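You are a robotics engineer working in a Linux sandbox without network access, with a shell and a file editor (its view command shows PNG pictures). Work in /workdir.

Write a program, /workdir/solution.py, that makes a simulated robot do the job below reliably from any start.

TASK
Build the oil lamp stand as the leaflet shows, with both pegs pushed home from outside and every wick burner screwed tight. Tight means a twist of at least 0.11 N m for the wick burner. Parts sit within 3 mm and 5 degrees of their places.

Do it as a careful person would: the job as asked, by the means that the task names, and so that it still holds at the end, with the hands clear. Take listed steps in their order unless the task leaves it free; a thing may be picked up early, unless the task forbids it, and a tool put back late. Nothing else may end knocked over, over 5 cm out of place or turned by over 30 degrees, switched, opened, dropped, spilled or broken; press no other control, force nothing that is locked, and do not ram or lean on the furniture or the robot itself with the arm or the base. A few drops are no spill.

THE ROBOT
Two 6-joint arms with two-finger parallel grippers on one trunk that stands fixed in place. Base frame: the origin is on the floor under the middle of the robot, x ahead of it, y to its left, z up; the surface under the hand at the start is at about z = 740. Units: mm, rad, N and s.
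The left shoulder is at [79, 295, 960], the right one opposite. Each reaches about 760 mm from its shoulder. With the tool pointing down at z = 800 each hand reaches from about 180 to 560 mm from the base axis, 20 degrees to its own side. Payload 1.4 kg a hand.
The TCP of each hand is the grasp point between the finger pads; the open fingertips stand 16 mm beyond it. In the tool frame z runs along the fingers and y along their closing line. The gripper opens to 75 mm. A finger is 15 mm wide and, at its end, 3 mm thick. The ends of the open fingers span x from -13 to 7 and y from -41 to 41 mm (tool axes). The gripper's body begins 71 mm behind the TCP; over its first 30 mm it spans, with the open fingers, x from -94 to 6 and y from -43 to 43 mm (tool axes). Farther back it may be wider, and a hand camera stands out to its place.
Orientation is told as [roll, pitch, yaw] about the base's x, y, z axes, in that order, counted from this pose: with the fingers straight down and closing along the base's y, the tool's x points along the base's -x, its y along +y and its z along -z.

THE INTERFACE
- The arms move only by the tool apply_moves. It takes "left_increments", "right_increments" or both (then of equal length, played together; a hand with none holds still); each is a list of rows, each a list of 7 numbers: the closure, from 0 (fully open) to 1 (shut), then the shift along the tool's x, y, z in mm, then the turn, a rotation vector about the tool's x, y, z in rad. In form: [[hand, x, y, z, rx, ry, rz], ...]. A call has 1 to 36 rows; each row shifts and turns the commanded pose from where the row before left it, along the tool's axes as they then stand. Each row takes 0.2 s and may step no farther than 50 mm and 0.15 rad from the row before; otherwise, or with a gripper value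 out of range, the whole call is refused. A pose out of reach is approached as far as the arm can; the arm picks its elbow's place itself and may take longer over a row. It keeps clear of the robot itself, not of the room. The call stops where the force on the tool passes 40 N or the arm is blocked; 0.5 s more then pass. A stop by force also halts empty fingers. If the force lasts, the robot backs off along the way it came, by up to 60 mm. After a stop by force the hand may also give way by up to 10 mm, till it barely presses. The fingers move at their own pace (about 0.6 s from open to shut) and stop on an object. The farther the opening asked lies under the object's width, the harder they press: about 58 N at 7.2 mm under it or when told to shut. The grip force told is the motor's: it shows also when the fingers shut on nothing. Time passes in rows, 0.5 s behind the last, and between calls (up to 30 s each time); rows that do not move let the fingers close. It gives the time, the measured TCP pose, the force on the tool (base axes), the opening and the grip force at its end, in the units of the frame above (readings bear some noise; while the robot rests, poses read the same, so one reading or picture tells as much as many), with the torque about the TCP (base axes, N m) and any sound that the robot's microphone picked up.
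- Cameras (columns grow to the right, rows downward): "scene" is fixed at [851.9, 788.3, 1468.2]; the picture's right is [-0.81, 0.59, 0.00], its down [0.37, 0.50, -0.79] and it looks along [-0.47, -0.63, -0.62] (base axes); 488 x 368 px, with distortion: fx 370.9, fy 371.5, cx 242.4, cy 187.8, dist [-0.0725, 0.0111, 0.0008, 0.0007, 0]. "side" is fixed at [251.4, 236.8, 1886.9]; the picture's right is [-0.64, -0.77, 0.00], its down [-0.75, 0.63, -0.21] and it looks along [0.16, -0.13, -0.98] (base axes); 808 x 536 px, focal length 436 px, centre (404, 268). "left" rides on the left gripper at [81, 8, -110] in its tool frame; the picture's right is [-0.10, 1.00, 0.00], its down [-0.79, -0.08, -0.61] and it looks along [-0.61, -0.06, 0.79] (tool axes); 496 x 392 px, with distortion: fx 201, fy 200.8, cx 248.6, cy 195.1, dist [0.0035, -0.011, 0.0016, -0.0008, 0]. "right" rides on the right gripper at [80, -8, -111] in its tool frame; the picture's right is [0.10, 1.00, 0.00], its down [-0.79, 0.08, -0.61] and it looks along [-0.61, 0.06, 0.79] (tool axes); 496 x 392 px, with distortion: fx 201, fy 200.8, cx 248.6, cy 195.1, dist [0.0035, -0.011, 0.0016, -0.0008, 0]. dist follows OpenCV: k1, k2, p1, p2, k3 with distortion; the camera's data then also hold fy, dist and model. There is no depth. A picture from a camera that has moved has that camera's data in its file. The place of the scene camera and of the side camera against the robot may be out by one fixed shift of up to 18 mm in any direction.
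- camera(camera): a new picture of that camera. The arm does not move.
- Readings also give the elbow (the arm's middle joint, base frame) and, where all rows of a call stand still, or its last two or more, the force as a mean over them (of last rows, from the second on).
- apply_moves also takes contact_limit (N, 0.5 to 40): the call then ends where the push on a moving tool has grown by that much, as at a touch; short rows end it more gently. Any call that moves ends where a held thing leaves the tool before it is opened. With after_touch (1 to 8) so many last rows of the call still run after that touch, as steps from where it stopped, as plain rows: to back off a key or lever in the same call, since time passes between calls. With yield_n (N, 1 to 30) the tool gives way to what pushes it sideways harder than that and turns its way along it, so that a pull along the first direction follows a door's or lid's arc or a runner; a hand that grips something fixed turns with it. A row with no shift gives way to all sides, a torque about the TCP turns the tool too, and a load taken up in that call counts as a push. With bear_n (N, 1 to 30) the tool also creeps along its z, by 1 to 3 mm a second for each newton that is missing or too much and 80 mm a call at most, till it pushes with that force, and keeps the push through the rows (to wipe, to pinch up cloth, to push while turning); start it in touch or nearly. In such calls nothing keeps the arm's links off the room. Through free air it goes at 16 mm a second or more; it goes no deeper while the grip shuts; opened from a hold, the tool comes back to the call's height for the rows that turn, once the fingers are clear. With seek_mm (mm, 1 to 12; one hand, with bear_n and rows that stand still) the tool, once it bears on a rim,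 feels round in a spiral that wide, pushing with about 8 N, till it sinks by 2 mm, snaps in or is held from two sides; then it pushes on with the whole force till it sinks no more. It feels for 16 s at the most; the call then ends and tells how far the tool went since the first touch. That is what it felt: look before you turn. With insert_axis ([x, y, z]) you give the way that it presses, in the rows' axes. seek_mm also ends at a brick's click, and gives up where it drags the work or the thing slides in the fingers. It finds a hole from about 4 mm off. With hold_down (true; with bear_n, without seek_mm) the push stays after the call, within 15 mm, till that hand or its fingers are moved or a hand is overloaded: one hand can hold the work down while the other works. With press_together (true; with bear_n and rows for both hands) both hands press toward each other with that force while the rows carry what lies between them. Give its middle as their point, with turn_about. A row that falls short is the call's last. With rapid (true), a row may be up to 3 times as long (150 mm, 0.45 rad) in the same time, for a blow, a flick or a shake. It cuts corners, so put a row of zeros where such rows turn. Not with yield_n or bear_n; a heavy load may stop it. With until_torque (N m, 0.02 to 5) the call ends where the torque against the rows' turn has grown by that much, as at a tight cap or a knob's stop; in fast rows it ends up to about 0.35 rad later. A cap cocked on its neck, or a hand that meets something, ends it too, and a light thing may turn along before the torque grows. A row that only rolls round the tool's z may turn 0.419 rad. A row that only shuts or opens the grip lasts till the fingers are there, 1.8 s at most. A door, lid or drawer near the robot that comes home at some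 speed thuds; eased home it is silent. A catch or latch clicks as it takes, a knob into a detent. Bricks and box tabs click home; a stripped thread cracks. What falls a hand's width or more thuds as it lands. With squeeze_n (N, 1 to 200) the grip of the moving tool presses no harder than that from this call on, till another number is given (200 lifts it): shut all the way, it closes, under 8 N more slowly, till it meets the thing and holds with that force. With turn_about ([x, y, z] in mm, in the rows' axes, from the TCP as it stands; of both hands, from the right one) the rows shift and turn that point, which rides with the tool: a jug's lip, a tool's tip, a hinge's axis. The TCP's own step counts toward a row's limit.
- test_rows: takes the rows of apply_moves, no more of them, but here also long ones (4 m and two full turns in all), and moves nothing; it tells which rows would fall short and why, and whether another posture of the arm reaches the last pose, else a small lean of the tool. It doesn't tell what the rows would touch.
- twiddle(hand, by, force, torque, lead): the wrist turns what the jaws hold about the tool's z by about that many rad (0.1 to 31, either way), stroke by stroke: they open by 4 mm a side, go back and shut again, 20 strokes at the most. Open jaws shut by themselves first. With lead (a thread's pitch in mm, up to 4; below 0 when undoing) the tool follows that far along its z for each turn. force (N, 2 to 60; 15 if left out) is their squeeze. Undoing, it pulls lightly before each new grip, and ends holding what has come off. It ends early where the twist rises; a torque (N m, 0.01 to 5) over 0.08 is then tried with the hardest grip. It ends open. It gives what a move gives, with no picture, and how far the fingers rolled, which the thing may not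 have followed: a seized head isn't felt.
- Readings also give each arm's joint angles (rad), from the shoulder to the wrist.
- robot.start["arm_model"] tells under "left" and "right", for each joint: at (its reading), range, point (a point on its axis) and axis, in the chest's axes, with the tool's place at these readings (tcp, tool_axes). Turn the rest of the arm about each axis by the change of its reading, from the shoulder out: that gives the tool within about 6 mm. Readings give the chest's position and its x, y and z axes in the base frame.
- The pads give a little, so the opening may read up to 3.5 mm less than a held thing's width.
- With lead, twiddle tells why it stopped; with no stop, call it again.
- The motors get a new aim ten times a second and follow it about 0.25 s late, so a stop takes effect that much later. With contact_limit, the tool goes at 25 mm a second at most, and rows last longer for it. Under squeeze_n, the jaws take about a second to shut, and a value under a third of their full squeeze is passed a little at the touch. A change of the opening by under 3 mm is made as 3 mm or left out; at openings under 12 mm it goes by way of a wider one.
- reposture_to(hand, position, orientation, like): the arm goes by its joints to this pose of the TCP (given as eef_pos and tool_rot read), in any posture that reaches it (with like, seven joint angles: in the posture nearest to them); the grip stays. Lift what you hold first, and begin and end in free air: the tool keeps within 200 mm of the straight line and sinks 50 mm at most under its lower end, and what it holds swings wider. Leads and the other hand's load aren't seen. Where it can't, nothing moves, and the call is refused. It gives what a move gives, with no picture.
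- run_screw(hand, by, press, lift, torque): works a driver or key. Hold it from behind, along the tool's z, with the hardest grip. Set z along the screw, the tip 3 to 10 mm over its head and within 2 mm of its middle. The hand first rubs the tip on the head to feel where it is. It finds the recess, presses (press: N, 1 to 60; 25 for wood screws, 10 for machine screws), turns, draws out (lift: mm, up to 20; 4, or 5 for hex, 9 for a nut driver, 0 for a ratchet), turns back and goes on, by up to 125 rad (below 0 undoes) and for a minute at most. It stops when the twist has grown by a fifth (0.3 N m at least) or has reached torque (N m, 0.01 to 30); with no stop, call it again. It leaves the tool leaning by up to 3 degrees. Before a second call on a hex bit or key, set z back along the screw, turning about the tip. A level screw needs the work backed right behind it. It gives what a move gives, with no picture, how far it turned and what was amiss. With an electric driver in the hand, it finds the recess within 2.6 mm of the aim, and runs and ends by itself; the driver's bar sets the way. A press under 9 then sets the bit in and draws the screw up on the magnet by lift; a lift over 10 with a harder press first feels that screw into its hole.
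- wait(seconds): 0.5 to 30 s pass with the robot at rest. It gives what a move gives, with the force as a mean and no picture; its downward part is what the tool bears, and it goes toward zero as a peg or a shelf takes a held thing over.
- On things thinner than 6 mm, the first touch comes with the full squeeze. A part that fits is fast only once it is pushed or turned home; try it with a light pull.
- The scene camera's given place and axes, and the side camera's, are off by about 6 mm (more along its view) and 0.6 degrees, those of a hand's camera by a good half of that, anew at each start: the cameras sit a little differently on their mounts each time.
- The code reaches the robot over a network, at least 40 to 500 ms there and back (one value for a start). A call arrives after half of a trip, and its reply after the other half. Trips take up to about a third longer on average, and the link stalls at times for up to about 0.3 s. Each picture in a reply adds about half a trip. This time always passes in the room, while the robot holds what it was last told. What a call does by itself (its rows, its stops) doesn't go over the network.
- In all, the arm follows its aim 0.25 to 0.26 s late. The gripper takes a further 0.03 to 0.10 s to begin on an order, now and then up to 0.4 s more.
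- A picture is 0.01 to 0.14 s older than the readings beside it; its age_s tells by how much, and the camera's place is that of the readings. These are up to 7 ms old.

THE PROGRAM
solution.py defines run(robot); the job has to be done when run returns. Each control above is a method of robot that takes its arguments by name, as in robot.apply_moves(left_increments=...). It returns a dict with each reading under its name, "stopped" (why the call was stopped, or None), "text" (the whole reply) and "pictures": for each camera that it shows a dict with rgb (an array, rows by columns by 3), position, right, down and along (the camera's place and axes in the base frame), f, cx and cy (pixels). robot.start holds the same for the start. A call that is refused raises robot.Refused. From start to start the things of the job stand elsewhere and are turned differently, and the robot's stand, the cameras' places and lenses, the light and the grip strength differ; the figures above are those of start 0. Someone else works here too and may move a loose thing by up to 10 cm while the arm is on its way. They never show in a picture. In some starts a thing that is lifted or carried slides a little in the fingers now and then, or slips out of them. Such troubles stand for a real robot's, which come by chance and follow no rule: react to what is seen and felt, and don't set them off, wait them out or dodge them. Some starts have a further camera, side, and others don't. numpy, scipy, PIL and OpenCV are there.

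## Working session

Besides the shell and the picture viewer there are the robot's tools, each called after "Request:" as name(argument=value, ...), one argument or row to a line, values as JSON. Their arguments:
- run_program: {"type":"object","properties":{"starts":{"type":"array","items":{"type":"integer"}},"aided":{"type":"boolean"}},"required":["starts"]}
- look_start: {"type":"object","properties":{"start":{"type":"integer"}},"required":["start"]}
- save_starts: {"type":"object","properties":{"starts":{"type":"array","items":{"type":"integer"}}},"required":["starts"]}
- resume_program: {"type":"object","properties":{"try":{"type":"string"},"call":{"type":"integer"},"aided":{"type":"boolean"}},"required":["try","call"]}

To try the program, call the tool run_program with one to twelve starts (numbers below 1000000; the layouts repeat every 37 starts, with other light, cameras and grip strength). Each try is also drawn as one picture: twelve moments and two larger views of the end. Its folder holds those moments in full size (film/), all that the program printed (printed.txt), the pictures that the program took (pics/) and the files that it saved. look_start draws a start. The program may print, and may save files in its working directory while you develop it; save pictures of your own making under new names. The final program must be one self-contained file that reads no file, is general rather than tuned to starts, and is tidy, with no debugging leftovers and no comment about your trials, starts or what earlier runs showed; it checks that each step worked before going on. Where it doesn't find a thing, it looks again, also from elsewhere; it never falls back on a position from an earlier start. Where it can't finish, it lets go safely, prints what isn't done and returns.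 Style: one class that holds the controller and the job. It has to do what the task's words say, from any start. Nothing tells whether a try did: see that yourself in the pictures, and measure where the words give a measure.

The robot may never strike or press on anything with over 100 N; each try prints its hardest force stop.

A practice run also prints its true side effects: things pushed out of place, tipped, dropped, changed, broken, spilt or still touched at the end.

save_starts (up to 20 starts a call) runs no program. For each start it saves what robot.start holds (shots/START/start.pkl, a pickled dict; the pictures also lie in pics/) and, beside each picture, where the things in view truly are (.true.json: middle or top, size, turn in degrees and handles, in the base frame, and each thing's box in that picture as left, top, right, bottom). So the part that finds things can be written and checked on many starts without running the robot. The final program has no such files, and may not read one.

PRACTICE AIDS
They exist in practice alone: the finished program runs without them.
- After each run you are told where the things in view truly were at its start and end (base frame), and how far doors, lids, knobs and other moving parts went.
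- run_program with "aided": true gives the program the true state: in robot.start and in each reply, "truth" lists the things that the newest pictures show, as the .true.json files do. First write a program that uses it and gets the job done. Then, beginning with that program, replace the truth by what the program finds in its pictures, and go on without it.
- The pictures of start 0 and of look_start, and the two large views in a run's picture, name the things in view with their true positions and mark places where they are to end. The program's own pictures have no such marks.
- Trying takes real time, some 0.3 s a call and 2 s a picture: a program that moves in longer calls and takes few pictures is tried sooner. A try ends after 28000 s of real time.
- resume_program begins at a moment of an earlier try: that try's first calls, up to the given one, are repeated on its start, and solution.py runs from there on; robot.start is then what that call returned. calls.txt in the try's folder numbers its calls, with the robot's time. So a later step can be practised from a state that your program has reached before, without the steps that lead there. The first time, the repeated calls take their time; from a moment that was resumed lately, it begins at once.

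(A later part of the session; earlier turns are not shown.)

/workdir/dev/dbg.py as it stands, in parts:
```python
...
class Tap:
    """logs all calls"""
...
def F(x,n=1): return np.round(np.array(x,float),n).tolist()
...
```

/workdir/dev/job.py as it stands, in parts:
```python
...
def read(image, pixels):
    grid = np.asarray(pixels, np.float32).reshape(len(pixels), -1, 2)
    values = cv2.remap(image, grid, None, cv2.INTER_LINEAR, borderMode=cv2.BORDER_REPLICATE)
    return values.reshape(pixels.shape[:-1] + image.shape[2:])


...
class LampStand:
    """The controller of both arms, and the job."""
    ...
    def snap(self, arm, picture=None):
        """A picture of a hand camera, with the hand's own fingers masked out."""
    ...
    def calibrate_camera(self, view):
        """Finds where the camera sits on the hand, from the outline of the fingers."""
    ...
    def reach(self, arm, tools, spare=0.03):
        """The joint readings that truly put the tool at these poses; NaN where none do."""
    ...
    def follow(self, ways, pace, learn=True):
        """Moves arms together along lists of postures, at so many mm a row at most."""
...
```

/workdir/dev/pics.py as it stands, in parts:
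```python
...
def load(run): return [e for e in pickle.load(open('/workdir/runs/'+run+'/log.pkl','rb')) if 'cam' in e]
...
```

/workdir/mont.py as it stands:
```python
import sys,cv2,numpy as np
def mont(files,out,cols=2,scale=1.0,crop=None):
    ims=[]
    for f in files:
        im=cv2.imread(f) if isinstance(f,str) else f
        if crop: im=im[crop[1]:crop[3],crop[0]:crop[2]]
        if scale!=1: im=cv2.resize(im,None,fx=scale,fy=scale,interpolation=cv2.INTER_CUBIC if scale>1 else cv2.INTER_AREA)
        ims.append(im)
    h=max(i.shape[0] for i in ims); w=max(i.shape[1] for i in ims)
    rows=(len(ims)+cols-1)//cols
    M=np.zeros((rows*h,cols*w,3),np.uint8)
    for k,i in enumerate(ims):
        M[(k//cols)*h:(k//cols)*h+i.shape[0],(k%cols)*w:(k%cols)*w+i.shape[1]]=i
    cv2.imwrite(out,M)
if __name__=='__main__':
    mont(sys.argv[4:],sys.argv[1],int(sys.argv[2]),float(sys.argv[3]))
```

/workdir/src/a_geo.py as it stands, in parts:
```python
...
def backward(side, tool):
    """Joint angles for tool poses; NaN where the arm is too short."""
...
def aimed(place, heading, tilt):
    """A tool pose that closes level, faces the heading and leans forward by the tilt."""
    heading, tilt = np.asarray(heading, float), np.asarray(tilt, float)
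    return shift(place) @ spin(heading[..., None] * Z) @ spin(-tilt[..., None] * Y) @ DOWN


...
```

```bash
cd /workdir; cat src/e_grip.py dev/dbg.py dev/f1.py dev/t1.py
```

```text
    # ------------------------------------------------------------ choosing grips

    def strain(self, joints):
        """A cost for postures near the ends of the joints' travel."""
        spare = np.minimum(joints - LOWEST, HIGHEST - joints).min(-1)
        return 0.12 / spare + 2 * ramp(joints[..., 2], 1.0, 0.4) ** 2 + 0.3 * joints[..., 5] ** 2

    def rate(self, arm, kind, frame, bodies, slack, way_in=22 * Z):
        """The cost of each grip, under each symmetry, on a part at a pose among other bodies."""
        choices = GRIPS[kind]
        tools = frame @ SYMMETRIES[kind] @ np.array([grip.frame for grip in choices])[:, None]
        widths = np.array([grip.width for grip in choices])[:, None]
        costs = np.full(tools.shape[:2], np.inf)
        joints = self.reach(arm, np.stack([tools, tools @ shift(-18 * Z), tools @ shift(-STANDOFF * Z),
                                           shift(way_in) @ tools]))
        able = np.isfinite(joints[..., 0]).all(0) & (tools[..., 2, 2] < 0.1)
        others = solids_of([(form, at) for form, at in bodies + TRUNK
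                            if distance(frame[None, :3, 3], solids_of([(form, at)]))[0] < 330])
        for width in np.unique(widths):
            chosen = able & (widths == width)
            postures = joints[:, chosen]
            room = np.minimum(self.clearance(arm, postures[:3], min(width + 2 * slack, OPENING), others).min(0),
                              self.clearance(arm, postures[::3], width, others).min(0))
            costs[chosen] = np.where(room > 1.5, 4 / np.maximum(room, 1) + self.strain(postures[0]), np.inf)
        lean = np.arctan2(-tools[..., 2, 0], -tools[..., 2, 2])
        return (costs + 2 * (lean - 0.2) ** 2 + 3 * tools[..., 2, 1] ** 2
                + np.array([grip.cost for grip in choices])[:, None])

    # ------------------------------------------------------------ taking and carrying

    def sight(self, arm, thing, doubt):
        """Takes a picture in which a thing has to be found, if need be a little out of place."""
        view = self.look(arm)
        if not (thing.seen and thing.seen.good):
            thing.seen = self.measure(view, thing, doubt)
        return bool(thing.seen and thing.seen.good)

    def in_tool_axes(self, arm, covariance, thing):
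        """A covariance about the point of pinch in the tool's axes, as one of a thing's pose."""
        tool = self.where(arm.tool)
        change = lever(self.where(thing)[:3, 3] - apply(tool, PINCH[None])[0]) @ twice(tool[:3, :3])
        return change @ covariance @ change.T

    def pick(self, plan):
        arm, thing, grip = plan.arm, plan.thing, plan.grip
        thing.frame = thing.frame @ plan.taken
        gap = min(grip.width + 18, OPENING)
        self.travel(arm, self.where(thing) @ grip.frame @ shift(-STANDOFF * Z), gap)
        if not self.sight(arm, thing, spread([5, 5, 0], [0, 0, 0.1])):
            raise Setback("the %s is not where it was" % thing.kind)
        self.glide(arm, self.where(thing) @ grip.frame @ shift(-STANDOFF * Z))
        self.glide(arm, self.where(thing) @ grip.frame @ shift(-12 * Z))
        self.look(arm)
        self.settle(arm, self.where(thing) @ grip.frame, 1.5, shift(PINCH), tries=3)
        self.fingers([arm], 0, squeeze_n=SQUEEZE[thing.kind])
        if not grip.width - 4.5 < self.gap(arm) < grip.width + 2:
            raise Setback("the fingers missed the %s" % thing.kind)
        self.hold(arm, thing, grip)
        self.look(arm)
        self.glide(arm, shift(22 * Z) @ self.where(arm.tool))

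    def hold(self, arm, thing, grip):
        """Notes that the fingers have shut on a thing, and so have centred and squared it."""
        self.attach(thing, arm.tool)
        self.loosen(thing, self.in_tool_axes(arm, spread([0.7, 3, 0.3], [0.04, 0.006, 0.06]), thing))
        arm.load = thing
        sight = unit(self.where(thing)[:3, 3] - self.where(arm.camera)[:3, 3])
        bias = spread(0.15, 0.006)
        bias[:3, :3] += 2.0 ** 2 * np.outer(sight, sight)
        self.assume(arm.image, thing, np.eye(4), bias)
        offset = difference(shift(PINCH), thing.frame @ grip.frame @ shift(PINCH))
        slopes = np.zeros((6, len(self.covariance)))
        slopes[:, thing.at] = lever(PINCH - thing.frame[:3, 3])
        information = np.diag([0, 1 / 0.4 ** 2, 0, 1 / 0.01 ** 2, 0, 1 / 0.01 ** 2])
        self.update(slopes, information, information @ offset)

    def check_load(self, arm):
        """Looks how the carried thing now sits between the fingers."""
        thing = arm.load
        if self.gap(arm) < 5:
            raise Setback("the %s slipped out" % thing.kind)
        self.loosen(thing, self.in_tool_axes(arm, spread([0.3, 0.05, 0.3], [0.002, 0.006, 0.002]), thing))
        if not self.sight(arm, thing, self.in_tool_axes(arm, spread([4, 0.3, 4], [0.01, 0.15, 0.01]), thing)):
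            raise Setback("the %s is not seen in the hand" % thing.kind)

    def carrying(self, arm, frame):
        """The tool pose that brings the carried thing to a pose."""
        return frame @ inverse(arm.load.frame)

    def align(self, arm, target, tolerance, rounds=4):
        """Brings the carried thing to a pose that a function gives, by sight."""
        for _ in range(rounds):
            self.check_load(arm)
            if self.settle(arm, self.carrying(arm, target()), tolerance, arm.load.frame, tries=4) == 0:
                return

    def release(self, arm, parent, doubt):
        """Lets go of the carried thing and draws the hand back."""
        thing, arm.load = arm.load, None
        self.attach(thing, parent)
        self.loosen(thing, doubt)
        self.fingers([arm], self.gap(arm) + 11)
        self.glide(arm, self.where(arm.tool) @ shift(-STANDOFF * Z))

    # ------------------------------------------------------------ the rail, in both hands

    def rail_grips(self, rail, seat):
        """For each arm, the best grip on its own end of the rail."""
        chosen = []
        for arm in self.arms:
            end = int(self.where(rail)[1, 0] * arm.side > 0)
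            costs = sum(self.rate(arm, "rail", frame, self.bodies(rail), 8)[:, end]
                        for frame in (self.where(rail), seat))
            if np.isinf(costs.min()):
                raise Setback("the %s hand cannot take the rail" % arm.name)
            chosen.append(SYMMETRIES["rail"][end] @ GRIPS["rail"][costs.argmin()].frame)
        return chosen

    def pinches(self):
        return np.array([apply(self.where(arm.tool), PINCH[None])[0] for arm in self.arms])

    def move_rail(self, rail, frames, pace=12.0):
        """Takes the rail through some poses with both hands, and notes where it got to."""
        start, before = self.where(rail), self.pinches()
        self.follow([(arm, self.through(arm, frames @ inverse(start) @ self.where(arm.tool)))
                     for arm in self.arms], pace, learn=False)
        self.follow_hands(rail, before)

    def follow_hands(self, rail, before):
        after = self.pinches()
        turn = np.cross(unit(before[0] - before[1]), unit(after[0] - after[1]))
        rail.frame = shift(after.mean(0)) @ spin(turn) @ shift(-before.mean(0)) @ rail.frame
        size = min(0.3 + np.abs(after - before).max() / 30, 2.5)
        self.loosen(rail, spread(size, np.array([1, 4, 1]) * size / 200))

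    def see_rail(self, rail):
        if min(self.gap(arm) for arm in self.arms) < 45:
            raise Setback("the rail slipped out")
        if not all([self.sight(arm, rail, spread(4, 0.04)) for arm in self.arms]):
            raise Setback("the rail is not seen in the hands")

import sys,pickle,time;sys.path[:0]=['/workdir/dev','/workdir']
from job import *
import job
from mont import mont
np.set_printoptions(precision=2,suppress=True,linewidth=200)
def kind_of(n):
    for k in('base','rail','post','peg','chimney','finial','burner','green','yellow'):
        if k in n: return k
def true_frame(t):
    k=kind_of(t['name']);R=spin(np.radians(t['yaw'])*Z);c=np.array(t['centre'],float)
    if t['tilt']>45: R=R@spin(Y*np.pi/2*(-1 if k=='peg' else 1));return shift(c-R[:3,2]*t['size'][2]/2)@R
    return shift([c[0],c[1],t['foot_top_z'][0]])@R
def overlay(j,view,scale=2,flip=True,label=''):
    im=cv2.resize(view.image[:,:,::-1].clip(0,255).astype(np.uint8),None,fx=scale,fy=scale,interpolation=cv2.INTER_CUBIC)
    for t in j.things:
        s=edge_samples(view,t.shape,j.where(t),j.blockers(t));col=(0,255,0) if t.seen and t.seen.good else (0,0,255)
        for u in s.pixels: cv2.circle(im,tuple(((u+.5)*scale-.5).round().astype(int)),1 if scale>2 else 0,col,-1)
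    c,_=cv2.findContours(cv2.resize(view.covered,None,fx=scale,fy=scale,interpolation=cv2.INTER_NEAREST),cv2.RETR_LIST,cv2.CHAIN_APPROX_NONE);cv2.drawContours(im,c,-1,(255,128,0),1)
    if flip: im=im[::-1,::-1].copy()
    cv2.putText(im,label,(4,16),0,.55,(0,255,255),1);return im

def truth_of(s):
    import json
    T=json.load(open(f'/workdir/shots/{s%37}/pics/000_scene.true.json'))['things'];out=[];n=0
    for t in T:
        F=true_frame(t);k=kind_of(t['name'])
        if k=='peg':
            n+=1
            if n==2: F=F@shift(52*Z)@spin(np.pi*X)
        out.append((k,F))
    return out
class Tap:
    """logs all calls"""
    def __init__(s,r): s.r=r;s.start=r.start;s.Refused=r.Refused;s.log=[];s.n=0
    def __getattr__(s,name):
        def f(**k):
            o=getattr(s.r,name)(**k);s.n+=1;s.log.append((name,k,o));return o
        return f
def seed_truth(j,s):
    for k,T in truth_of(s): j.new_thing(k,T,spread([1,1,.1],[.001,.001,.012]))
def startno():
    import os;return int(os.getcwd().split('start')[-1].split('_')[0])
def F(x,n=1): return np.round(np.array(x,float),n).tolist()
def shot(j,v,name,scale=2): cv2.imwrite(name+'.png',overlay(j,v,scale,label=name))
def warmup(j):
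    for a in j.arms:
        v=j.snap(a,j.robot.start['pictures'][a.name]);j.calibrate_camera(v);j.track(v)
    for a in j.arms:
        for p,h,t in(((300,380,980),10,15),((330,200,960),-25,20),((400,330,960),-50,10),((300,400,1000),10,15)):
            j.travel(a,aimed(np.array(p)*[1,a.side,1],np.radians(h)*a.side,np.radians(t)));j.look(a)
def save(j,name):
    r=j.robot;pickle.dump(({k:v for k,v in vars(j).items() if k!='robot'}),open(f'ck_{name}.pkl','wb'));print('CK',name,'call',r.n+getattr(j,'n0',0),'t',j.reading['clock'])
def restore(robot,path,cls=None):
    j=(cls or LampStand).__new__((cls or LampStand));j.__dict__.update(pickle.load(open(path,'rb')));j.robot=Tap(robot)
    for a in j.arms:
        if not hasattr(a,'image'): a.image=j.new_node(spread(0,0),parent=None,frame=np.eye(4))
    for t in j.things: t.shape=SHAPES[t.kind]
    return j
def sd(j,a,b): 
    _,J=j.relative(a,b);return F(np.sqrt(np.diag(J@j.covariance@J.T))*[1,1,1,1e3,1e3,1e3],2)
def D(a,b): return F(difference(a,b)*[1,1,1,57.3,57.3,57.3])
def txt(o): return ' | '.join(l for l in o['text'].split('\n') if not l.startswith(('left_','right_','chest','clock')))[:300]

def kinds(j,k): return [t for t in j.things if t.kind==k]
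def park(j,a): j.travel(a,aimed([280,420*a.side,1000],.2*a.side,.25))
def tap_insert(j,a,seat,depth,name,tries=4,seek=True):
    th=a.load;at=lambda h:seat()@shift(h*Z);rel=lambda:F((inverse(seat())@j.where(th))[:3,3])+D(j.where(th),seat())[3:]
    j.travel(a,j.carrying(a,at(depth+20)));j.check_load(a)
    for k in range(tries):
        j.align(a,lambda:at(depth+2.5),.5);r0=rel()
        if k==0: shot(j,j.look(a),name+'_h')
        j.glide(a,j.carrying(a,at(depth-4)),5,learn=False);print(name,'tap',r0,rel())
        if rel()[2]<depth-2.2: return rel
        if k<tries-1: j.glide(a,j.carrying(a,at(depth+2.5)))
    if seek:
        o=j.take(j.robot.apply_moves(**{a.name+'_increments':[[1,0,0,0,0,0,0]]*3},bear_n=10,seek_mm=3,insert_axis=(-seat()[:3,2]@j.where(a.tool)[:3,:3]).tolist()));print(txt(o)[50:],rel());j.relax(a)
    return rel

def feel(j,a,seat,rim,name):
    th=a.load;at=lambda h:seat()@shift(h*Z);rel=lambda:F((inverse(seat())@j.where(th))[:3,3])+D(j.where(th),seat())[3:]
    j.travel(a,j.carrying(a,at(rim+20)));j.check_load(a);j.align(a,lambda:at(rim+4),.9,2);r0=rel();shot(j,j.look(a),name+'_h')
    j.glide(a,j.carrying(a,at(rim-6)),5,learn=False);print(name,'tap',r0,rel());touch=rel()[2]
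    if touch<rim-3: return rel
    for r0,r1 in((1,2.5),(2.5,4),(4,5.5),(5.5,7)):
        ang=np.linspace(0,6*np.pi,33);r=np.linspace(r0,r1,33);pts=np.c_[r*np.cos(ang),r*np.sin(ang),np.full(33,touch-3.5)]
        j.send([(a,j.with_lead(a,j.through(a,j.carrying(a,seat()@shift(pts)))[1:]))]);print(' spiral',r1,rel())
        if rel()[2]<touch-2: break
    return rel
def sink(j,a,seat,h,pace=6):
    j.glide(a,shift(seat()[:3,2]*(h-(inverse(seat())@j.where(a.load))[2,3]))@j.where(a.tool),pace,learn=False)
from dbg import *
print({k:len(v) for k,v in GRIPS.items()})
def seats(B):
    R=B@shift(78*Z);S={}
    S['post']=[B@shift([x,0,8]) for x in(-178,178)];S['rail']=[R]
    S['peg']=[B@shift([sg*(178-10),0,104])@spin(sg*np.pi/2*Y) for sg in(-1,1)]
    S['green']=[R@shift([x,0,6]) for x in(-125,125)];S['yellow']=[R@shift([x,0,6]) for x in(-48,48)]
    S['burner']=[R@shift([x,0,54]) for x in LAMPS_AT];S['chimney']=[R@shift([x,0,48]) for x in LAMPS_AT];S['finial']=[R@shift(6*Z)]
    return S
order=['post','rail','peg','green','yellow','burner','chimney','finial']
t0=time.time()
for s in range(37):
    j=LampStand(Record(start=pickle.load(open(f'/workdir/shots/{s}/start.pkl','rb'))));seed_truth(j,s);B=j.where(j.things[0]);S=seats(B);out=[]
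    for n,k in enumerate(order):
        built=[(SHAPES['base'],B)]+[(SHAPES[q],f) for q in order[:n] for f in S[q]]
        loose=[t for t in j.things if t.kind in order[n:]]
        lb=lambda but:[(t.shape,t.frame) for t in loose if t is not but]
        L=[[j.rate(a,k,f,built+lb(None)+[(SHAPES[k],g) for g in S[k] if g is not f],5,f[:3,2]*22) for a in j.arms] for f in S[k]]
        if k=='rail':
            r=j.things[1];up=r.frame if r.frame[:3,0]@B[:3,0]>0 else r.frame@spin(np.pi*Z)
            for i,a in enumerate(j.arms):
                end=int(B[1,0]*a.side>0);c=j.rate(a,k,up,built+lb(r),8)[:,end];l=L[0][i][:,end]
                if (c+l).min()>9: out.append(f'RAIL{a.name[0]} {c.min():.0f}/{l.min():.0f}/{(c+l).min():.0f}')
            continue
        for i,l in enumerate(L):
            if min(x.min() for x in l)>5: out.append(f'SEAT-{k}{i} {min(x.min() for x in l):.0f}')
        for t in kinds(j,k):
            T=[j.rate(a,k,t.frame,built+lb(t),9).min(1) for a in j.arms]
            best=min((T[i]+l[i].min(1)).min() for l in L for i in(0,1))
            if best>9:
                now=min(j.rate(a,k,t.frame,j.bodies(t),9).min() for a in j.arms)
                out.append(f'{k}{F(t.frame[:2,3],0)} {best:.0f} pick {min(x.min() for x in T):.0f} now {now:.0f}'.replace('.0',''))
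    print(s,F(B[:2,3],0),'; '.join(out))
print(time.time()-t0)
from dbg import *
from pics import load
run=sys.argv[1];s=int(run.split('start')[1]);st=pickle.load(open(f'/workdir/shots/{s}/start.pkl','rb'))
j=LampStand(Record(start=st));E=load(run);tr={}
for e in E:
    for t in e['truth']: tr[(t['name'],tuple(np.round(np.array(t['centre'])/15)))]=t
rg=np.random.default_rng(1)
for k,T in truth_of(s):
    th=j.new_thing(k,nudged(T,rg.normal(size=6)*[3,3,0,0,0,.02]),spread([4,4,.1],[.001,.001,.03]));th.true=T
t0=time.time();rows=[];ims=[];ff=[]
for i,e in enumerate(E):
    arm=j.arms[e['cam']=='right'];j.reading=e['o'];v=j.snap(arm,e['pic']);T0=v.frame
    if j.gap(arm)>70 and i%39<6: f=j.calibrate_camera(v);ff.append([f.support,f.error,f.colour])
    j.track(v);d=difference(v.frame,T0)
    rows+=[[list(SHAPES).index(t.kind),t.seen.good,t.seen.support,t.seen.colour,t.seen.surprise,t.seen.error,t.seen.count] for t in j.things if t.seen and t.seen.count>25]
    if i%39 in(0,5,20,30): print(i,v.table,d*[1,1,1,1e3,1e3,1e3],sum(bool(t.seen and t.seen.good) for t in j.things),sum(bool(t.seen) for t in j.things))
    if len(sys.argv)>2 and i in eval(sys.argv[2]): ims.append(overlay(j,v,2,label=str(i)))
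print('time',(time.time()-t0)/len(E),'finger',np.mean(ff,0));rows=np.array(rows,float)
for k,n in enumerate(SHAPES):
    r=rows[rows[:,0]==k]
    if len(r): print(n,len(r),'good %.2f'%r[:,1].mean(),'sup',np.percentile(r[:,2],[10,50]),'col',np.percentile(r[:,3],[10,50]),'surp',np.percentile(r[:,4],[50,90]),'err %.2f'%np.median(r[:,5]),[difference(j.where(t),t.true)[:3].round(1).tolist() for t in j.things if t.kind==n])
for a in j.arms: print(difference(a.camera.frame,a.mount)*[1,1,1,1e3,1e3,1e3],a.offset.value*1e3,a.give.value*1e3,difference(a.tool.frame,np.eye(4))*[1,1,1,1e3,1e3,1e3],a.foot.frame[:3,3]-shoulder(a.side))
if ims: mont(ims,'/workdir/v/a.png',2,1)
```

```bash
cd /workdir; for r in 011 017 020 023 024; do echo "#### $r"; cat runs/${r}_start27/solution.py; done; cat mont.py dev/pics.py
```

```text
#### 011
import sys;sys.path.insert(0,'/workdir/dev')
from dbg import *
def run(robot):
    j=restore(robot,'/workdir/runs/010_start27/ck_posts.pkl');j.n0=96;base,rail=j.things[:2];posts=kinds(j,'post')
    for p in posts: j.assume(p,base,shift([POST_AT*np.sign(p.frame[0,3]),0,8]),spread(.25,.004))
    seat=lambda h=0:j.where(base)@shift((78+h)*Z)
    G=j.rail_grips(rail,seat());print([F(g[:3,2:].T,2) for g in G])
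    for a,g in zip(j.arms,G):
        j.travel(a,j.where(rail)@g@shift(-STANDOFF*Z),75);j.look(a);j.glide(a,j.where(rail)@g@shift(-12*Z));j.look(a);j.settle(a,j.where(rail)@g,1.2,shift(PINCH),3)
    j.fingers(j.arms,0,squeeze_n=45);j.loosen(rail,spread([1,1,0],[0,0,.005]));j.see_rail(rail);print([j.gap(a) for a in j.arms])
    S=j.where(rail);up=shift((seat(62)[2,3]-S[2,3])*Z)@S
    j.move_rail(rail,between(S,shift(20*Z)@S));j.see_rail(rail);print('lift',D(j.where(rail),shift(20*Z)@S))
    j.move_rail(rail,np.concatenate([between(j.where(rail),up),between(up,seat(62))]),20);j.see_rail(rail);print('over',D(j.where(rail),seat(62)))
    ends=lambda:F(apply(inverse(seat())@j.where(rail),np.array([[-178.,0,0],[178,0,0]]))-[[-178.,0,0],[178,0,0]])
    for k in range(5):
        for i in range(5):
            j.move_rail(rail,between(j.where(rail),seat(45)));j.see_rail(rail);e=np.array(ends());print(' al',e.tolist())
            if np.abs(e[:,:2]).max()<.7: break
        if k==0:
            for a in j.arms: shot(j,j.look(a),'rail'+a.name)
        j.move_rail(rail,between(j.where(rail),seat(36)),5);j.see_rail(rail);e=np.array(ends());print('tap',e.tolist())
        if e[:,2].max()<39: break
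    else: return
    for h in(20,5,-3): j.move_rail(rail,between(j.where(rail),seat(h)),8);j.see_rail(rail);print(h,ends(),[F(j.reading[a.name+'_force']) for a in j.arms])
    j.fingers(j.arms,72);j.attach(rail,base);j.loosen(rail,spread(1,.003))
    for a in j.arms: j.glide(a,j.where(a.tool)@shift(-50*Z));j.look(a)
    print('rail',ends())
    for a in j.arms: park(j,a)
    save(j,'rail')
    for n,peg in enumerate(kinds(j,'peg')):
        post=sorted(posts,key=lambda p:-j.where(p)[1,3])[n];sg=np.sign(post.frame[0,3])
        seat=lambda:j.where(post)@shift([-20*sg,0,98])@spin(sg*np.pi/2*Y)
        P=j.transfers(peg,j.where(peg),[seat()],j.bodies(peg))
        if not P: print('no plan');continue
        p=P[0];a=p.arm;print(a.name,p.cost,F(j.where(peg)@p.taken@p.grip.frame,2)[2]);j.pick(p);print('gap',j.gap(a),D(peg.frame,inverse(p.grip.frame)))
        st=lambda:seat()@p.left;rel=tap_insert(j,a,st,30,f'peg{n}');save(j,f'peg{n}')
        for h in(15,5,-3): j.glide(a,j.carrying(a,st()@shift(h*Z)),6,learn=False);j.check_load(a);print(h,rel(),F(j.reading[a.name+'_force']))
        for f in(6,12,20): j.press([(a,-f*st()[:3,2],j.where(peg)[:3,3])]);j.loosen(base,spread([1,1,0],[0,0,.003]));j.check_load(a);print('press',f,rel(),F(j.where(base)[:3,3]),txt(j.reading)[50:])
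        j.release(a,post,spread(1,.02));shot(j,j.look(a),f'peg{n}_d');park(j,a)
    save(j,'pegs')
#### 017
import sys;sys.path.insert(0,'/workdir/dev')
from dbg import *
def run(robot):
    (pegs if robot.start['clock']<400 else twist)(robot)
def last(o): return [l for l in o['text'].split('\n') if not l.startswith(('left','right_','right j','chest','clock'))]
def pegs(robot):
    j=restore(robot,'/workdir/runs/016_start27/ck_brace.pkl');j.n0=210;base,rail=j.things[:2];posts=sorted(kinds(j,'post'),key=lambda p:j.where(p)[1,3]);l,r=j.arms;peg=r.load
    j.release(r,posts[0],spread(3,.02));j.relax(r);j.look(r)
    c=apply(j.where(peg),np.array([[0,0,52.]]))[0];T=lambda d,h=0:aimed(c+[0,-d,h],np.pi/2,.3)@shift([9,0,-12])
    j.travel(r,T(12,20),0);j.look(r);j.glide(r,T(6));j.look(r);j.glide(r,T(-2),5,learn=False);save(j,'brace')
    P=lambda:F([apply(j.where(a.tool),PINCH[None])[0] for a in j.arms]);print(P())
    for f in(2,4,6,9,12,16,20,23):
        n=len(j.robot.log);j.press([(a,-f*a.side*Y,apply(j.where(a.tool),np.array([[-6,0,12.]]))[0]) for a in j.arms]);o=j.robot.log[n][2]
        print(f,P(),o['left_force'],o['right_force'],o['stopped'],last(o))
        if o['stopped']: break
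def twist(robot):
    j=restore(robot,'/workdir/runs/016_start27/ck_burnon.pkl');j.n0=287;a=j.arms[0];b=a.load
    lamp=min(kinds(j,'yellow'),key=lambda t:abs(j.where(t)[1,3]))
    c=j.where(lamp)[:3,3];h=j.where(b)[2,3];T0=j.carrying(a,pose(spin(Z*np.arctan2(*j.where(b)[1::-1,0]))[:3,:3],[c[0],c[1],h-2]))
    at=lambda t:shift(c)@spin(np.asarray(t)[...,None]*Z)@shift(-c)@T0
    ts=np.arange(-3,3,.1);ok=np.isfinite(j.reach(a,at(ts))[:,0]);print('range',ts[ok][[0,-1]],F(a.joints,2))
    hi,lo=min(ts[ok][-1]-.1,.6),max(ts[ok][0]+.1,-.6);now=0
    for k in range(3):
        j.fingers([a],40);j.follow([(a,j.through(a,shift(2*Z)@at(np.linspace(now,hi,12))))],30);j.fingers([a],0,squeeze_n=20)
        j.follow([(a,j.through(a,at(np.linspace(hi,lo,16))))],25,learn=False);now=lo
        print(k,j.gap(a),D(j.where(a.tool),at(lo)),F((a.aim-a.joints)*1e3),j.reading['left_ft_torque'],last(j.reading))
    j.fingers([a],42);j.glide(a,j.where(a.tool)@shift(-40*Z));print('turned',3*(hi-lo)*57.3)
#### 020
import sys;sys.path.insert(0,'/workdir/dev')
from dbg import *
def last(o): return [l for l in o['text'].split('\n') if not l.startswith(('left','right_','right j','chest','clock','stops so'))]
def run(robot):
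    j=restore(robot,'/workdir/runs/019_start27/ck_tw.pkl');j.n0=307;a=j.arms[0];b=a.load
    lamp=min(kinds(j,'yellow'),key=lambda t:abs(j.where(t)[1,3]));a.load=None;j.attach(b,lamp);j.assume(b,lamp,shift(46.5*Z),spread([.3,.3,2],.005));j.loosen(lamp,spread([1,1,.3],.01));j.look(a);print(F(b.frame[:3,3]),F(lamp.frame[:3,3]))
    hi,lo=.8,-.8;now=lo;N=14
    for k in range(5):
        c=j.where(lamp)[:3,3];at=lambda t:aimed(c+(b.frame[2,3]+10)*Z,np.asarray(t)-.73,.17)@shift(-PINCH)
        j.fingers([a],42);j.follow([(a,j.through(a,at(np.linspace(now,hi,12))))],30);j.settle(a,at(hi),1);j.fingers([a],0,squeeze_n=40)
        z0=j.where(a.tool)[2,3]
        for ts,fs in((np.r_[[hi]*3,np.linspace(hi,0,9),0],np.r_[.3,.6,[1]*11]*N),(np.r_[np.linspace(0,lo,9),lo],np.full(10,N))):
          Q=j.through(a,at(ts))[1:];C=j.with_lead(a,Q)
          for i,(q,f,t) in enumerate(zip(Q,fs,ts)):
            w=np.r_[-f*Z,np.cross(c-at(t)[:3,3],-f*Z)];C[i]+=w@jacobian(a.side,j.true_joints(a,q))/STIFFNESS
          j.send([(a,C)]);now=lo
          print(k,j.gap(a),F(z0),D(j.where(a.tool),at(ts[-1])),F((a.aim-a.joints)*1e3),j.reading['left_force'],j.reading['left_ft_torque'],last(j.reading))
        j.send([(a,np.linspace(a.aim,a.joints,4)[1:])]);j.fingers([a],42);j.loosen(b,spread([0,0,1],0));j.loosen(lamp,spread([.5,.5,0],.005));v=j.look(a);print('  h',F(b.frame[2,3],2),b.seen.support)
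    shot(j,v,'tight',3);j.glide(a,j.where(a.tool)@shift(-40*Z));print('turned',5*(hi-lo)*57.3);save(j,'tw')
#### 023
import sys;sys.path.insert(0,'/workdir/dev')
from dbg import *
def last(o): return [l for l in o['text'].split('\n') if not l.startswith(('left','right_','right j','chest','clock','stops so'))]
def run(robot):
    j=restore(robot,'/workdir/runs/022_start27/ck_tw.pkl');j.n0=443;a=j.arms[0];b=kinds(j,'burner')[0];lamp=b.parent;j.relax(a);j.look(a)
    for N in(0,5,12,19,26,33):
        c=j.where(lamp)[:3,3];at=lambda t:aimed(c+(b.frame[2,3]+10)*Z,np.asarray(t)-.73,.17)@shift(-PINCH)
        j.glide(a,at(.3),30);j.settle(a,at(.3),1,tries=2)
        if N: j.fingers([a],0,squeeze_n=60)
        R=[]
        for i in range(4):
          ts=np.linspace(.3-.15*i,.15-.15*i,5);fs=np.full(5,N*1.)
          if i==0: ts=np.r_[[.3]*3,ts];fs=np.r_[N*np.array([.3,.6,1]),fs]
          Q=j.through(a,at(ts))[1:];C=j.with_lead(a,Q);C[:,5]=Q[:,5]-.01
          for n,(q,f,t) in enumerate(zip(Q,fs,ts)):
            w=np.r_[-f*Z,np.cross(c-at(t)[:3,3],-f*Z)];C[n]+=w@jacobian(a.side,j.true_joints(a,q))/STIFFNESS
          j.send([(a,np.r_[C,C[-1:],C[-1:],C[-1:]])]);R.append((F((a.aim-a.joints)[5]*1e3),j.reading['left_force'][2],j.reading['left_ft_torque'][2],*last(j.reading)))
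        print(N,R)
        j.send([(a,np.linspace(a.aim,a.joints,4)[1:])]);j.fingers([a],42);j.loosen(lamp,spread([.5,.5,0],.005));v=j.look(a)
    j.glide(a,j.where(a.tool)@shift(-40*Z));save(j,'tw')
    ch=min(kinds(j,'chimney'),key=lambda t:np.linalg.norm(j.where(t)[:2,3]-[378,328]));seat=lambda:j.where(lamp)@shift(41*Z)
    def grab(t,seat):
        P=j.transfers(t,j.where(t),[seat],j.bodies(t));p=P[0];print(t.kind,p.arm.name,F(p.cost),F(j.where(t)@p.taken@p.grip.frame,2)[2]);j.pick(p);print('gap',j.gap(p.arm),D(t.frame,inverse(p.grip.frame)));return p,p.arm
    p,a=grab(ch,seat());st=lambda:seat()@p.left;j.travel(a,j.carrying(a,st()@shift(50*Z)));j.align(a,lambda:st()@shift(40*Z),1,2);j.glide(a,j.carrying(a,st()@shift(22*Z)));j.align(a,lambda:st()@shift(19*Z),.9,2);shot(j,j.look(a),'ch_h',3)
    rel=lambda:F((inverse(st())@j.where(ch))[:3,3])+D(j.where(ch),st())[3:];print(rel())
    for h in(10,4,-5): sink(j,a,st,h);print(h,rel(),F(j.reading[a.name+'_force']))
    j.release(a,lamp,spread(1,.02));j.relax(a);shot(j,j.look(a),'ch_d',3);print(F(ch.frame[:3,3]));park(j,a);save(j,'chim')
    fi=kinds(j,'finial')[0];rail=j.things[1];seat=lambda:j.where(rail)
    p,a=grab(fi,seat());st=lambda:seat()@p.left;j.travel(a,j.carrying(a,st()@shift(110*Z)));j.glide(a,j.carrying(a,st()@shift(38*Z)));rel=feel(j,a,st,18,'finial')
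    for h in(6,0,-6): sink(j,a,st,h);print(h,rel(),F(j.reading[a.name+'_force']))
    save(j,'finin');j.release(a,rail,spread(1,.02));j.relax(a);shot(j,j.look(a),'fin_d');print(D(fi.frame,np.eye(4)))
#### 024
import sys;sys.path.insert(0,'/workdir/dev')
from dbg import *
def run(robot):
    j=restore(robot,'/workdir/runs/023_start27/ck_chim.pkl');j.n0=544
    def grab(t,seat):
        P=j.transfers(t,j.where(t),[seat],j.bodies(t));p=P[0];print(t.kind,p.arm.name,F(p.cost),F(j.where(t)@p.taken@p.grip.frame,2)[2]);j.pick(p);print('gap',j.gap(p.arm),D(t.frame,inverse(p.grip.frame)));return p,p.arm
    fi=kinds(j,'finial')[0];rail=j.things[1];seat=lambda:j.where(rail)@shift(10*Z)
    p,a=grab(fi,seat());st=lambda:j.where(rail)@p.left;rel=feel(j,a,st,18,'finial')
    for h in(6,0,-6): sink(j,a,st,h);print(h,rel(),F(j.reading[a.name+'_force']))
    j.press([(a,-10*Z,j.where(fi)[:3,3])]);print(rel())
    save(j,'finin');j.release(a,rail,spread(1,.02));j.relax(a);shot(j,j.look(a),'fin_d');print(D(fi.frame,np.eye(4)))
import sys,cv2,numpy as np
def mont(files,out,cols=2,scale=1.0,crop=None):
    ims=[]
    for f in files:
        im=cv2.imread(f) if isinstance(f,str) else f
        if crop: im=im[crop[1]:crop[3],crop[0]:crop[2]]
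        if scale!=1: im=cv2.resize(im,None,fx=scale,fy=scale,interpolation=cv2.INTER_CUBIC if scale>1 else cv2.INTER_AREA)
        ims.append(im)
    h=max(i.shape[0] for i in ims); w=max(i.shape[1] for i in ims)
    rows=(len(ims)+cols-1)//cols
    M=np.zeros((rows*h,cols*w,3),np.uint8)
    for k,i in enumerate(ims):
        M[(k//cols)*h:(k//cols)*h+i.shape[0],(k%cols)*w:(k%cols)*w+i.shape[1]]=i
    cv2.imwrite(out,M)
if __name__=='__main__':
    mont(sys.argv[4:],sys.argv[1],int(sys.argv[2]),float(sys.argv[3]))
import sys,pickle,cv2,numpy as np
sys.path.insert(0,'/workdir')
from mont import mont
def load(run): return [e for e in pickle.load(open('/workdir/runs/'+run+'/log.pkl','rb')) if 'cam' in e]
if __name__=='__main__':
    E=load(sys.argv[1]); idx=eval(sys.argv[2]); ims=[]
    for i in idx:
        if i>=len(E): break
        im=E[i]['pic']['rgb'][:,:,::-1].copy()
        if len(sys.argv)>5: im=im[:int(sys.argv[5])]
        im=im[::-1,::-1].copy()
        cv2.putText(im,str(i),(5,20),0,.7,(0,0,255),2); ims.append(im)
    mont(ims,'/workdir/v/a.png',int(sys.argv[3]),float(sys.argv[4]))
```

View /workdir/v/lay.png

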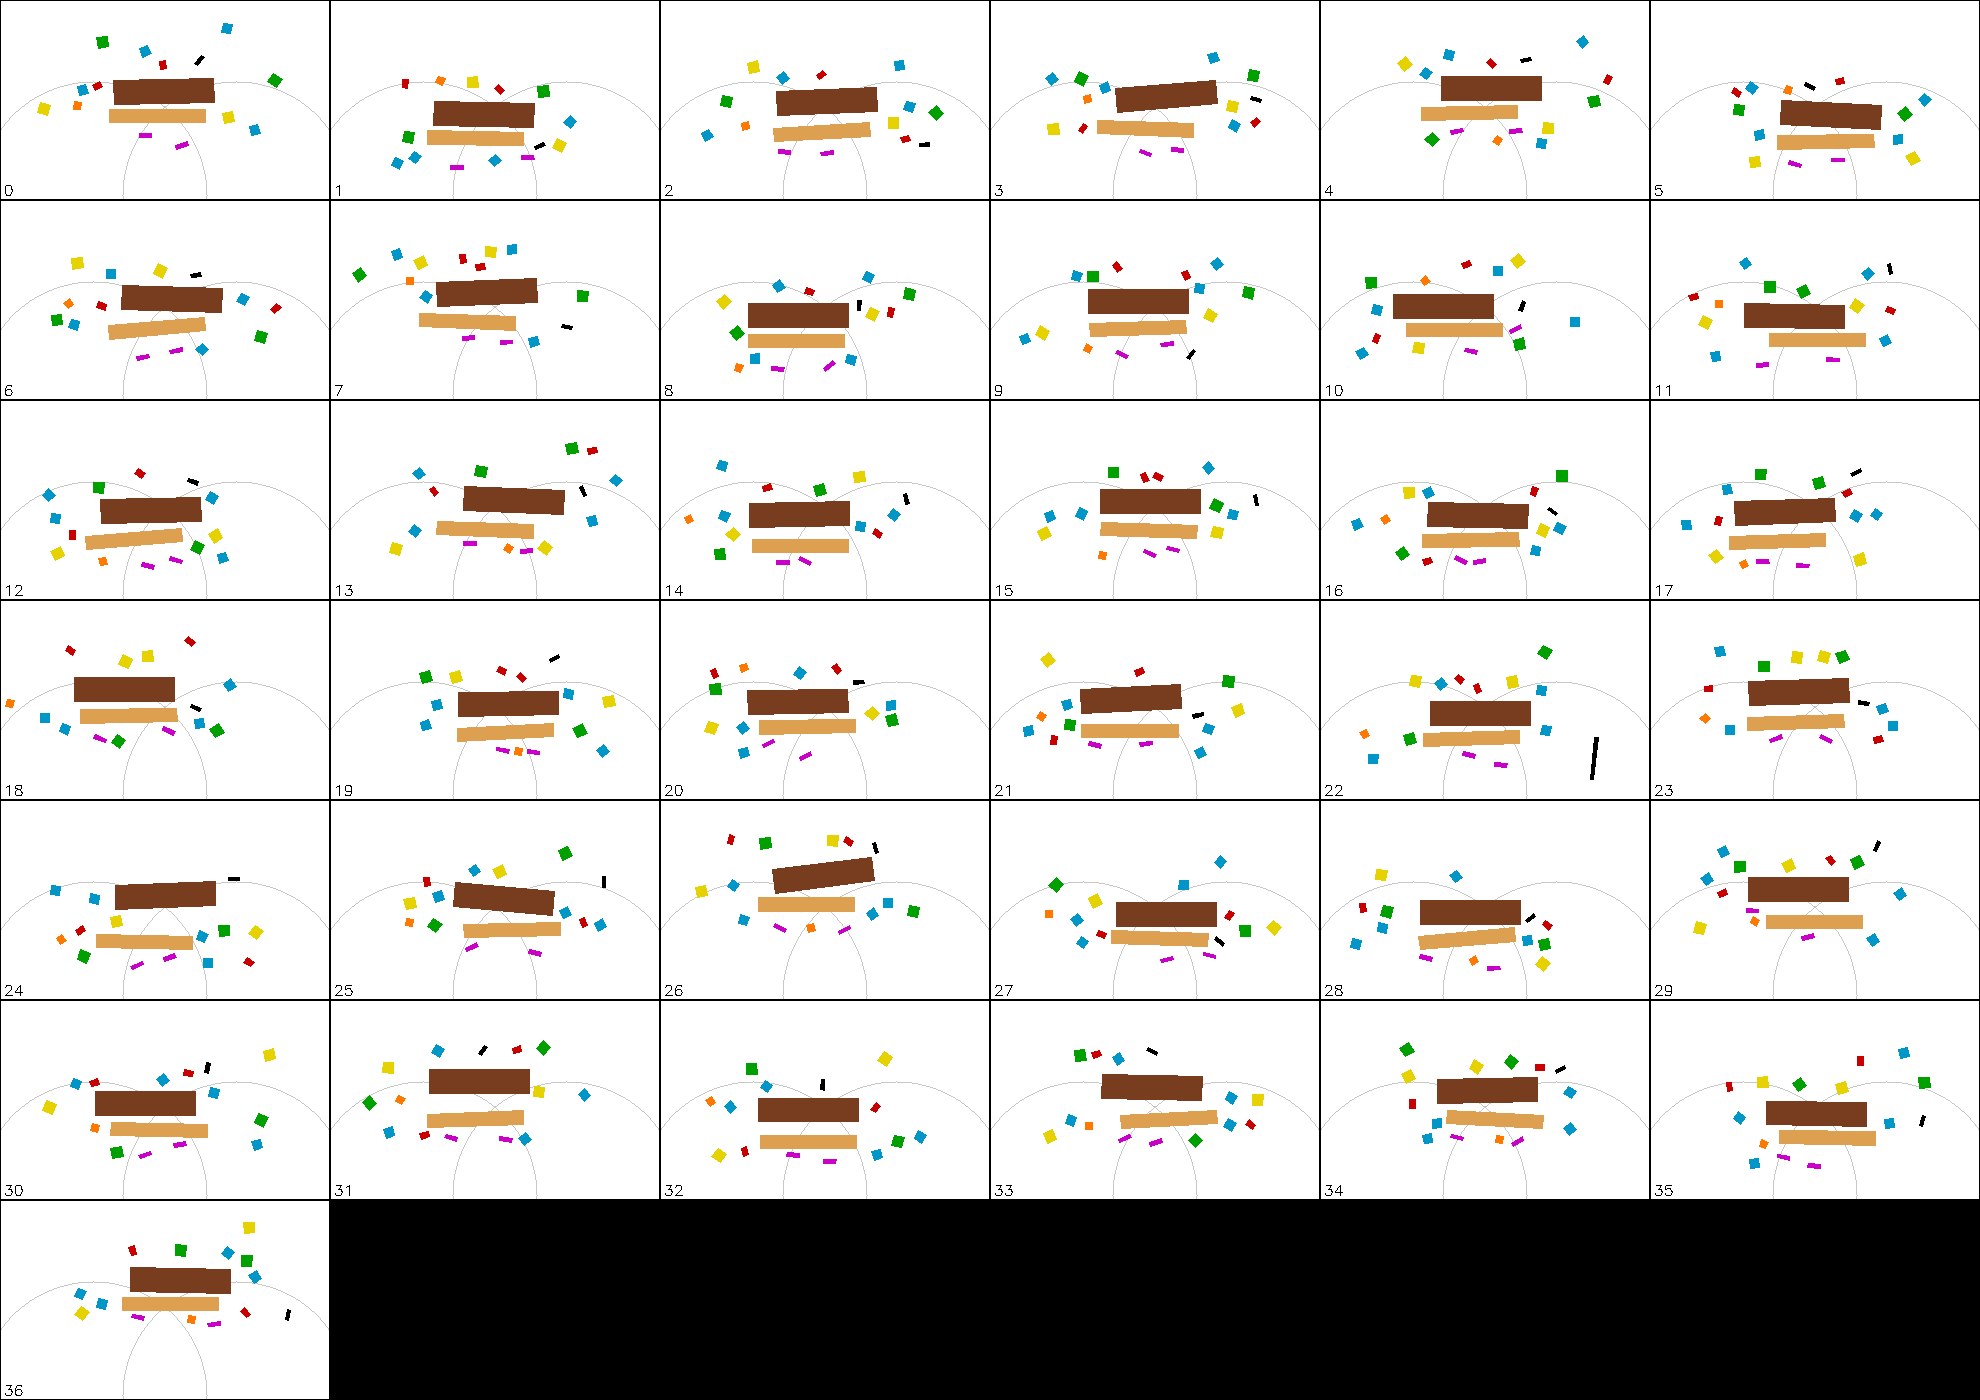

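View /workdir/start0/pics/000_scene.png

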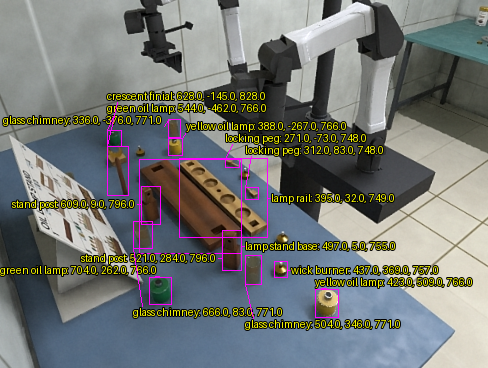

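```bash
cd /workdir; ls runs runs/024_start27 runs/024_start27/pics | head -70; tail -5 runs/024_start27/calls.txt | cut -c1-200; python -c "
import pickle
L=pickle.load(open('runs/007_start2/log.pkl','rb'))
for e in L[:4]: print(e.keys(), {k:(list(v.keys()) if k=='pictures' else '') for k,v in e['o'].items()} if 'o' in e else '')
"; nproc; free -g; df -h /workdir | tail -1
```

```text
runs:
003_start22
004_start0
005_start0
005_start1
005_start37
006_start1
007_start15
007_start2
007_start35
008_start0
009_start6
010_start27
011_start27
012_start27
013_start27
014_start27
015_start27
016_start27
017_start27
018_start27
019_start27
020_start27
021_start27
022_start27
023_start27
024_start27

runs/024_start27:
calls.txt
ck_finin.pkl
film
film.png
fin_d.png
finial_h.png
pics
printed.txt
solution.py

runs/024_start27/pics:
613_right.json
613_right.png
616_right.json
616_right.png
619_right.json
619_right.png
622_right.json
622_right.png
623_right.json
623_right.png
628_right.json
628_right.png
633_right.json
633_right.png
643_right.json
643_right.png
572 1111.1 s apply_moves
573 1113.0 s apply_moves
574 1116.1 s apply_moves
575 1117.1 s reposture_to
576 1117.4 s camera
dict_keys(['h', 'p', 'R', 'tag', 'o']) {'stopped': '', 'text': '', 'clock': '', 'left_eef_pos': '', 'left_tool_rot': '', 'left_force': '', 'left_mean force': '', 'left_ft_torque': '', 'left_finger_gap': '', 'left_finger_force': '', 'left_joint angles': '', 'left_elbow': '', 'right_eef_pos': '', 'right_tool_rot': '', 'right_force': '', 'right_mean force': '', 'right_ft_torque': '', 'right_finger_gap': '', 'right_finger_force': '', 'right_joint angles': '', 'right_elbow': '', "right joints allow a turn about the tool's z of": '', 'chest position': '', 'chest axes': ''}
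dict_keys(['h', 'p', 'R', 'tag', 'o']) {'stopped': '', 'text': '', 'clock': '', 'left_eef_pos': '', 'left_tool_rot': '', 'left_force': '', 'left_mean force': '', 'left_ft_torque': '', 'left_finger_gap': '', 'left_finger_force': '', 'left_joint angles': '', 'left_elbow': '', 'right_eef_pos': '', 'right_tool_rot': '', 'right_force': '', 'right_mean force': '', 'right_ft_torque': '', 'right_finger_gap': '', 'right_finger_force': '', 'right_joint angles': '', 'right_elbow': '', "left joints allow a turn about the tool's z of": '', 'chest position': '', 'chest axes': ''}
dict_keys(['h', 'p', 'R', 'tag', 'o']) {'stopped': '', 'text': '', 'clock': '', 'left_eef_pos': '', 'left_tool_rot': '', 'left_force': '', 'left_mean force': '', 'left_ft_torque': '', 'left_finger_gap': '', 'left_finger_force': '', 'left_joint angles': '', 'left_elbow': '', 'right_eef_pos': '', 'right_tool_rot': '', 'right_force': '', 'right_mean force': '', 'right_ft_torque': '', 'right_finger_gap': '', 'right_finger_force': '', 'right_joint angles': '', 'right_elbow': '', "left joints allow a turn about the tool's z of": '', 'chest position': '', 'chest axes': ''}
dict_keys(['cam', 'tag', 'pic', 'truth', 'o']) {'stopped': '', 'text': '', 'clock': '', 'left_eef_pos': '', 'left_tool_rot': '', 'left_force': '', 'left_mean force': '', 'left_ft_torque': '', 'left_finger_gap': '', 'left_finger_force': '', 'left_joint angles': '', 'left_elbow': '', 'right_eef_pos': '', 'right_tool_rot': '', 'right_force': '', 'right_mean force': '', 'right_ft_torque': '', 'right_finger_gap': '', 'right_finger_force': '', 'right_joint angles': '', 'right_elbow': '', "left joints allow a turn about the tool's z of": '', 'chest position': '', 'chest axes': ''}
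2
               total        used        free      shared  buff/cache   available
Mem:               3           0           3           0           0           3
Swap:              0           0           0
/dev/vda        252G  2.2G   80G   3% /
```

```bash
cd /workdir
python - <<'E'
import re
s=open('dev/dbg.py').read()
s=s.replace('''            o=getattr(s.r,name)(**k);s.n+=1;s.log.append((name,k,o));return o''','''            o=getattr(s.r,name)(**k);s.n+=1
            c={q:v for q,v in o.items() if q!='pictures'};c['pictures']={n:{q:v for q,v in p.items() if q!='rgb'} for n,p in o.get('pictures',{}).items()}
            s.log=s.log[-20:]+[(name,k,c)]
            with open('log.pkl','ab') as f: pickle.dump((name,k,c),f)
            return o''')
s+='''
def load_log(run):
    import glob,os
    d=glob.glob(f'/workdir/runs/{run}*')[0];L=[]
    with open(d+'/log.pkl','rb') as f:
        while True:
            try: L.append(pickle.load(f))
            except EOFError: break
    P=sorted(glob.glob(d+'/pics/*.png'),key=lambda p:int(os.path.basename(p).split('_')[0]))
    return d,L,P
def rgb(p): return cv2.imread(p)[:,:,::-1].copy()
'''
open('dev/dbg.py','w').write(s)
E
cat > solution.py <<'E'
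import sys;sys.path.insert(0,'/workdir/dev')
from dbg import *
LOOK=[((300,170,975),-40,6),((430,140,970),-20,17),((560,210,965),-15,30),((520,430,965),0,25),((330,520,975),45,10),((300,390,985),5,5)]
def run(robot):
    pickle.dump(robot.start,open('start.pkl','wb'))
    j=LampStand(Tap(robot))
    for a in j.arms:
        v=j.snap(a,robot.start['pictures'][a.name]);j.calibrate_camera(v)
    for a in j.arms:
        for p,h,t in LOOK:
            q=j.reach(a,aimed(np.array(p)*[1,a.side,1],np.radians(h)*a.side,np.radians(t)))
            j.follow([(a,np.array([a.joints,q]))],35);j.snap(a)
E
cd dev; python -c "
from dbg import *
for p,h,t in [((300,170,975),-40,6),((430,140,970),-20,17),((560,210,965),-15,30),((520,430,965),0,25),((330,520,975),45,10),((300,390,985),5,5)]: print(backward(1,aimed(p,np.radians(h),np.radians(t))))
import glob
for s in range(37):
    st=pickle.load(open(f'/workdir/shots/{s}/start.pkl','rb'));print(s,F(st['left_eef_pos'],0),F(st['right_eef_pos'],0),end='|') if s%4==0 else 0
"
```

```text
[ 0.51  0.07  1.76  1.21  1.55 -0.18]
[0.41 0.4  1.37 1.07 1.59 0.06]
[ 0.17  0.63  1.1   0.89  1.52 -0.08]
[-0.29  0.59  1.13  1.    1.45 -0.27]
[-0.69  0.3   1.48  1.18  1.59  0.1 ]
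[-0.33  0.02  1.77  1.26  1.55 -0.24]
0 [324.0, 226.0, 963.0] [277.0, -435.0, 988.0]|4 [318.0, 94.0, 966.0] [342.0, -194.0, 964.0]|8 [316.0, 234.0, 1020.0] [264.0, -64.0, 1011.0]|12 [356.0, 262.0, 963.0] [301.0, -393.0, 961.0]|16 [285.0, 175.0, 1014.0] [316.0, -104.0, 965.0]|20 [315.0, 238.0, 987.0] [302.0, -392.0, 1002.0]|24 [281.0, 433.0, 964.0] [330.0, -214.0, 966.0]|28 [319.0, 235.0, 964.0] [266.0, -51.0, 964.0]|32 [338.0, 205.0, 964.0] [306.0, -299.0, 961.0]|36 [275.0, 444.0, 984.0] [344.0, -192.0, 964.0]|
```

```bash
cd /workdir; cat > solution.py <<'E'
import sys;sys.path.insert(0,'/workdir/dev')
from dbg import *
LOOK=[((330,520,975),45,10),((520,430,965),0,25),((560,210,965),-15,30),((430,140,970),-35,17),((300,170,975),-50,6),((300,390,985),5,5)]
def run(robot):
    pickle.dump(robot.start,open('start.pkl','wb'))
    j=LampStand(Tap(robot))
    for a in j.arms:
        v=j.snap(a,robot.start['pictures'][a.name]);j.calibrate_camera(v)
    def go(a,p,h,t):
        q=j.reach(a,aimed(np.array(p)*[1,a.side,1],np.radians(h)*a.side,np.radians(t)))
        j.follow([(a,np.array([a.joints,q]))],35);j.snap(a)
    go(j.arms[1],*LOOK[-1])
    for a in j.arms:
        for l in LOOK: go(a,*l)
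E
```

```text
(no output)
```

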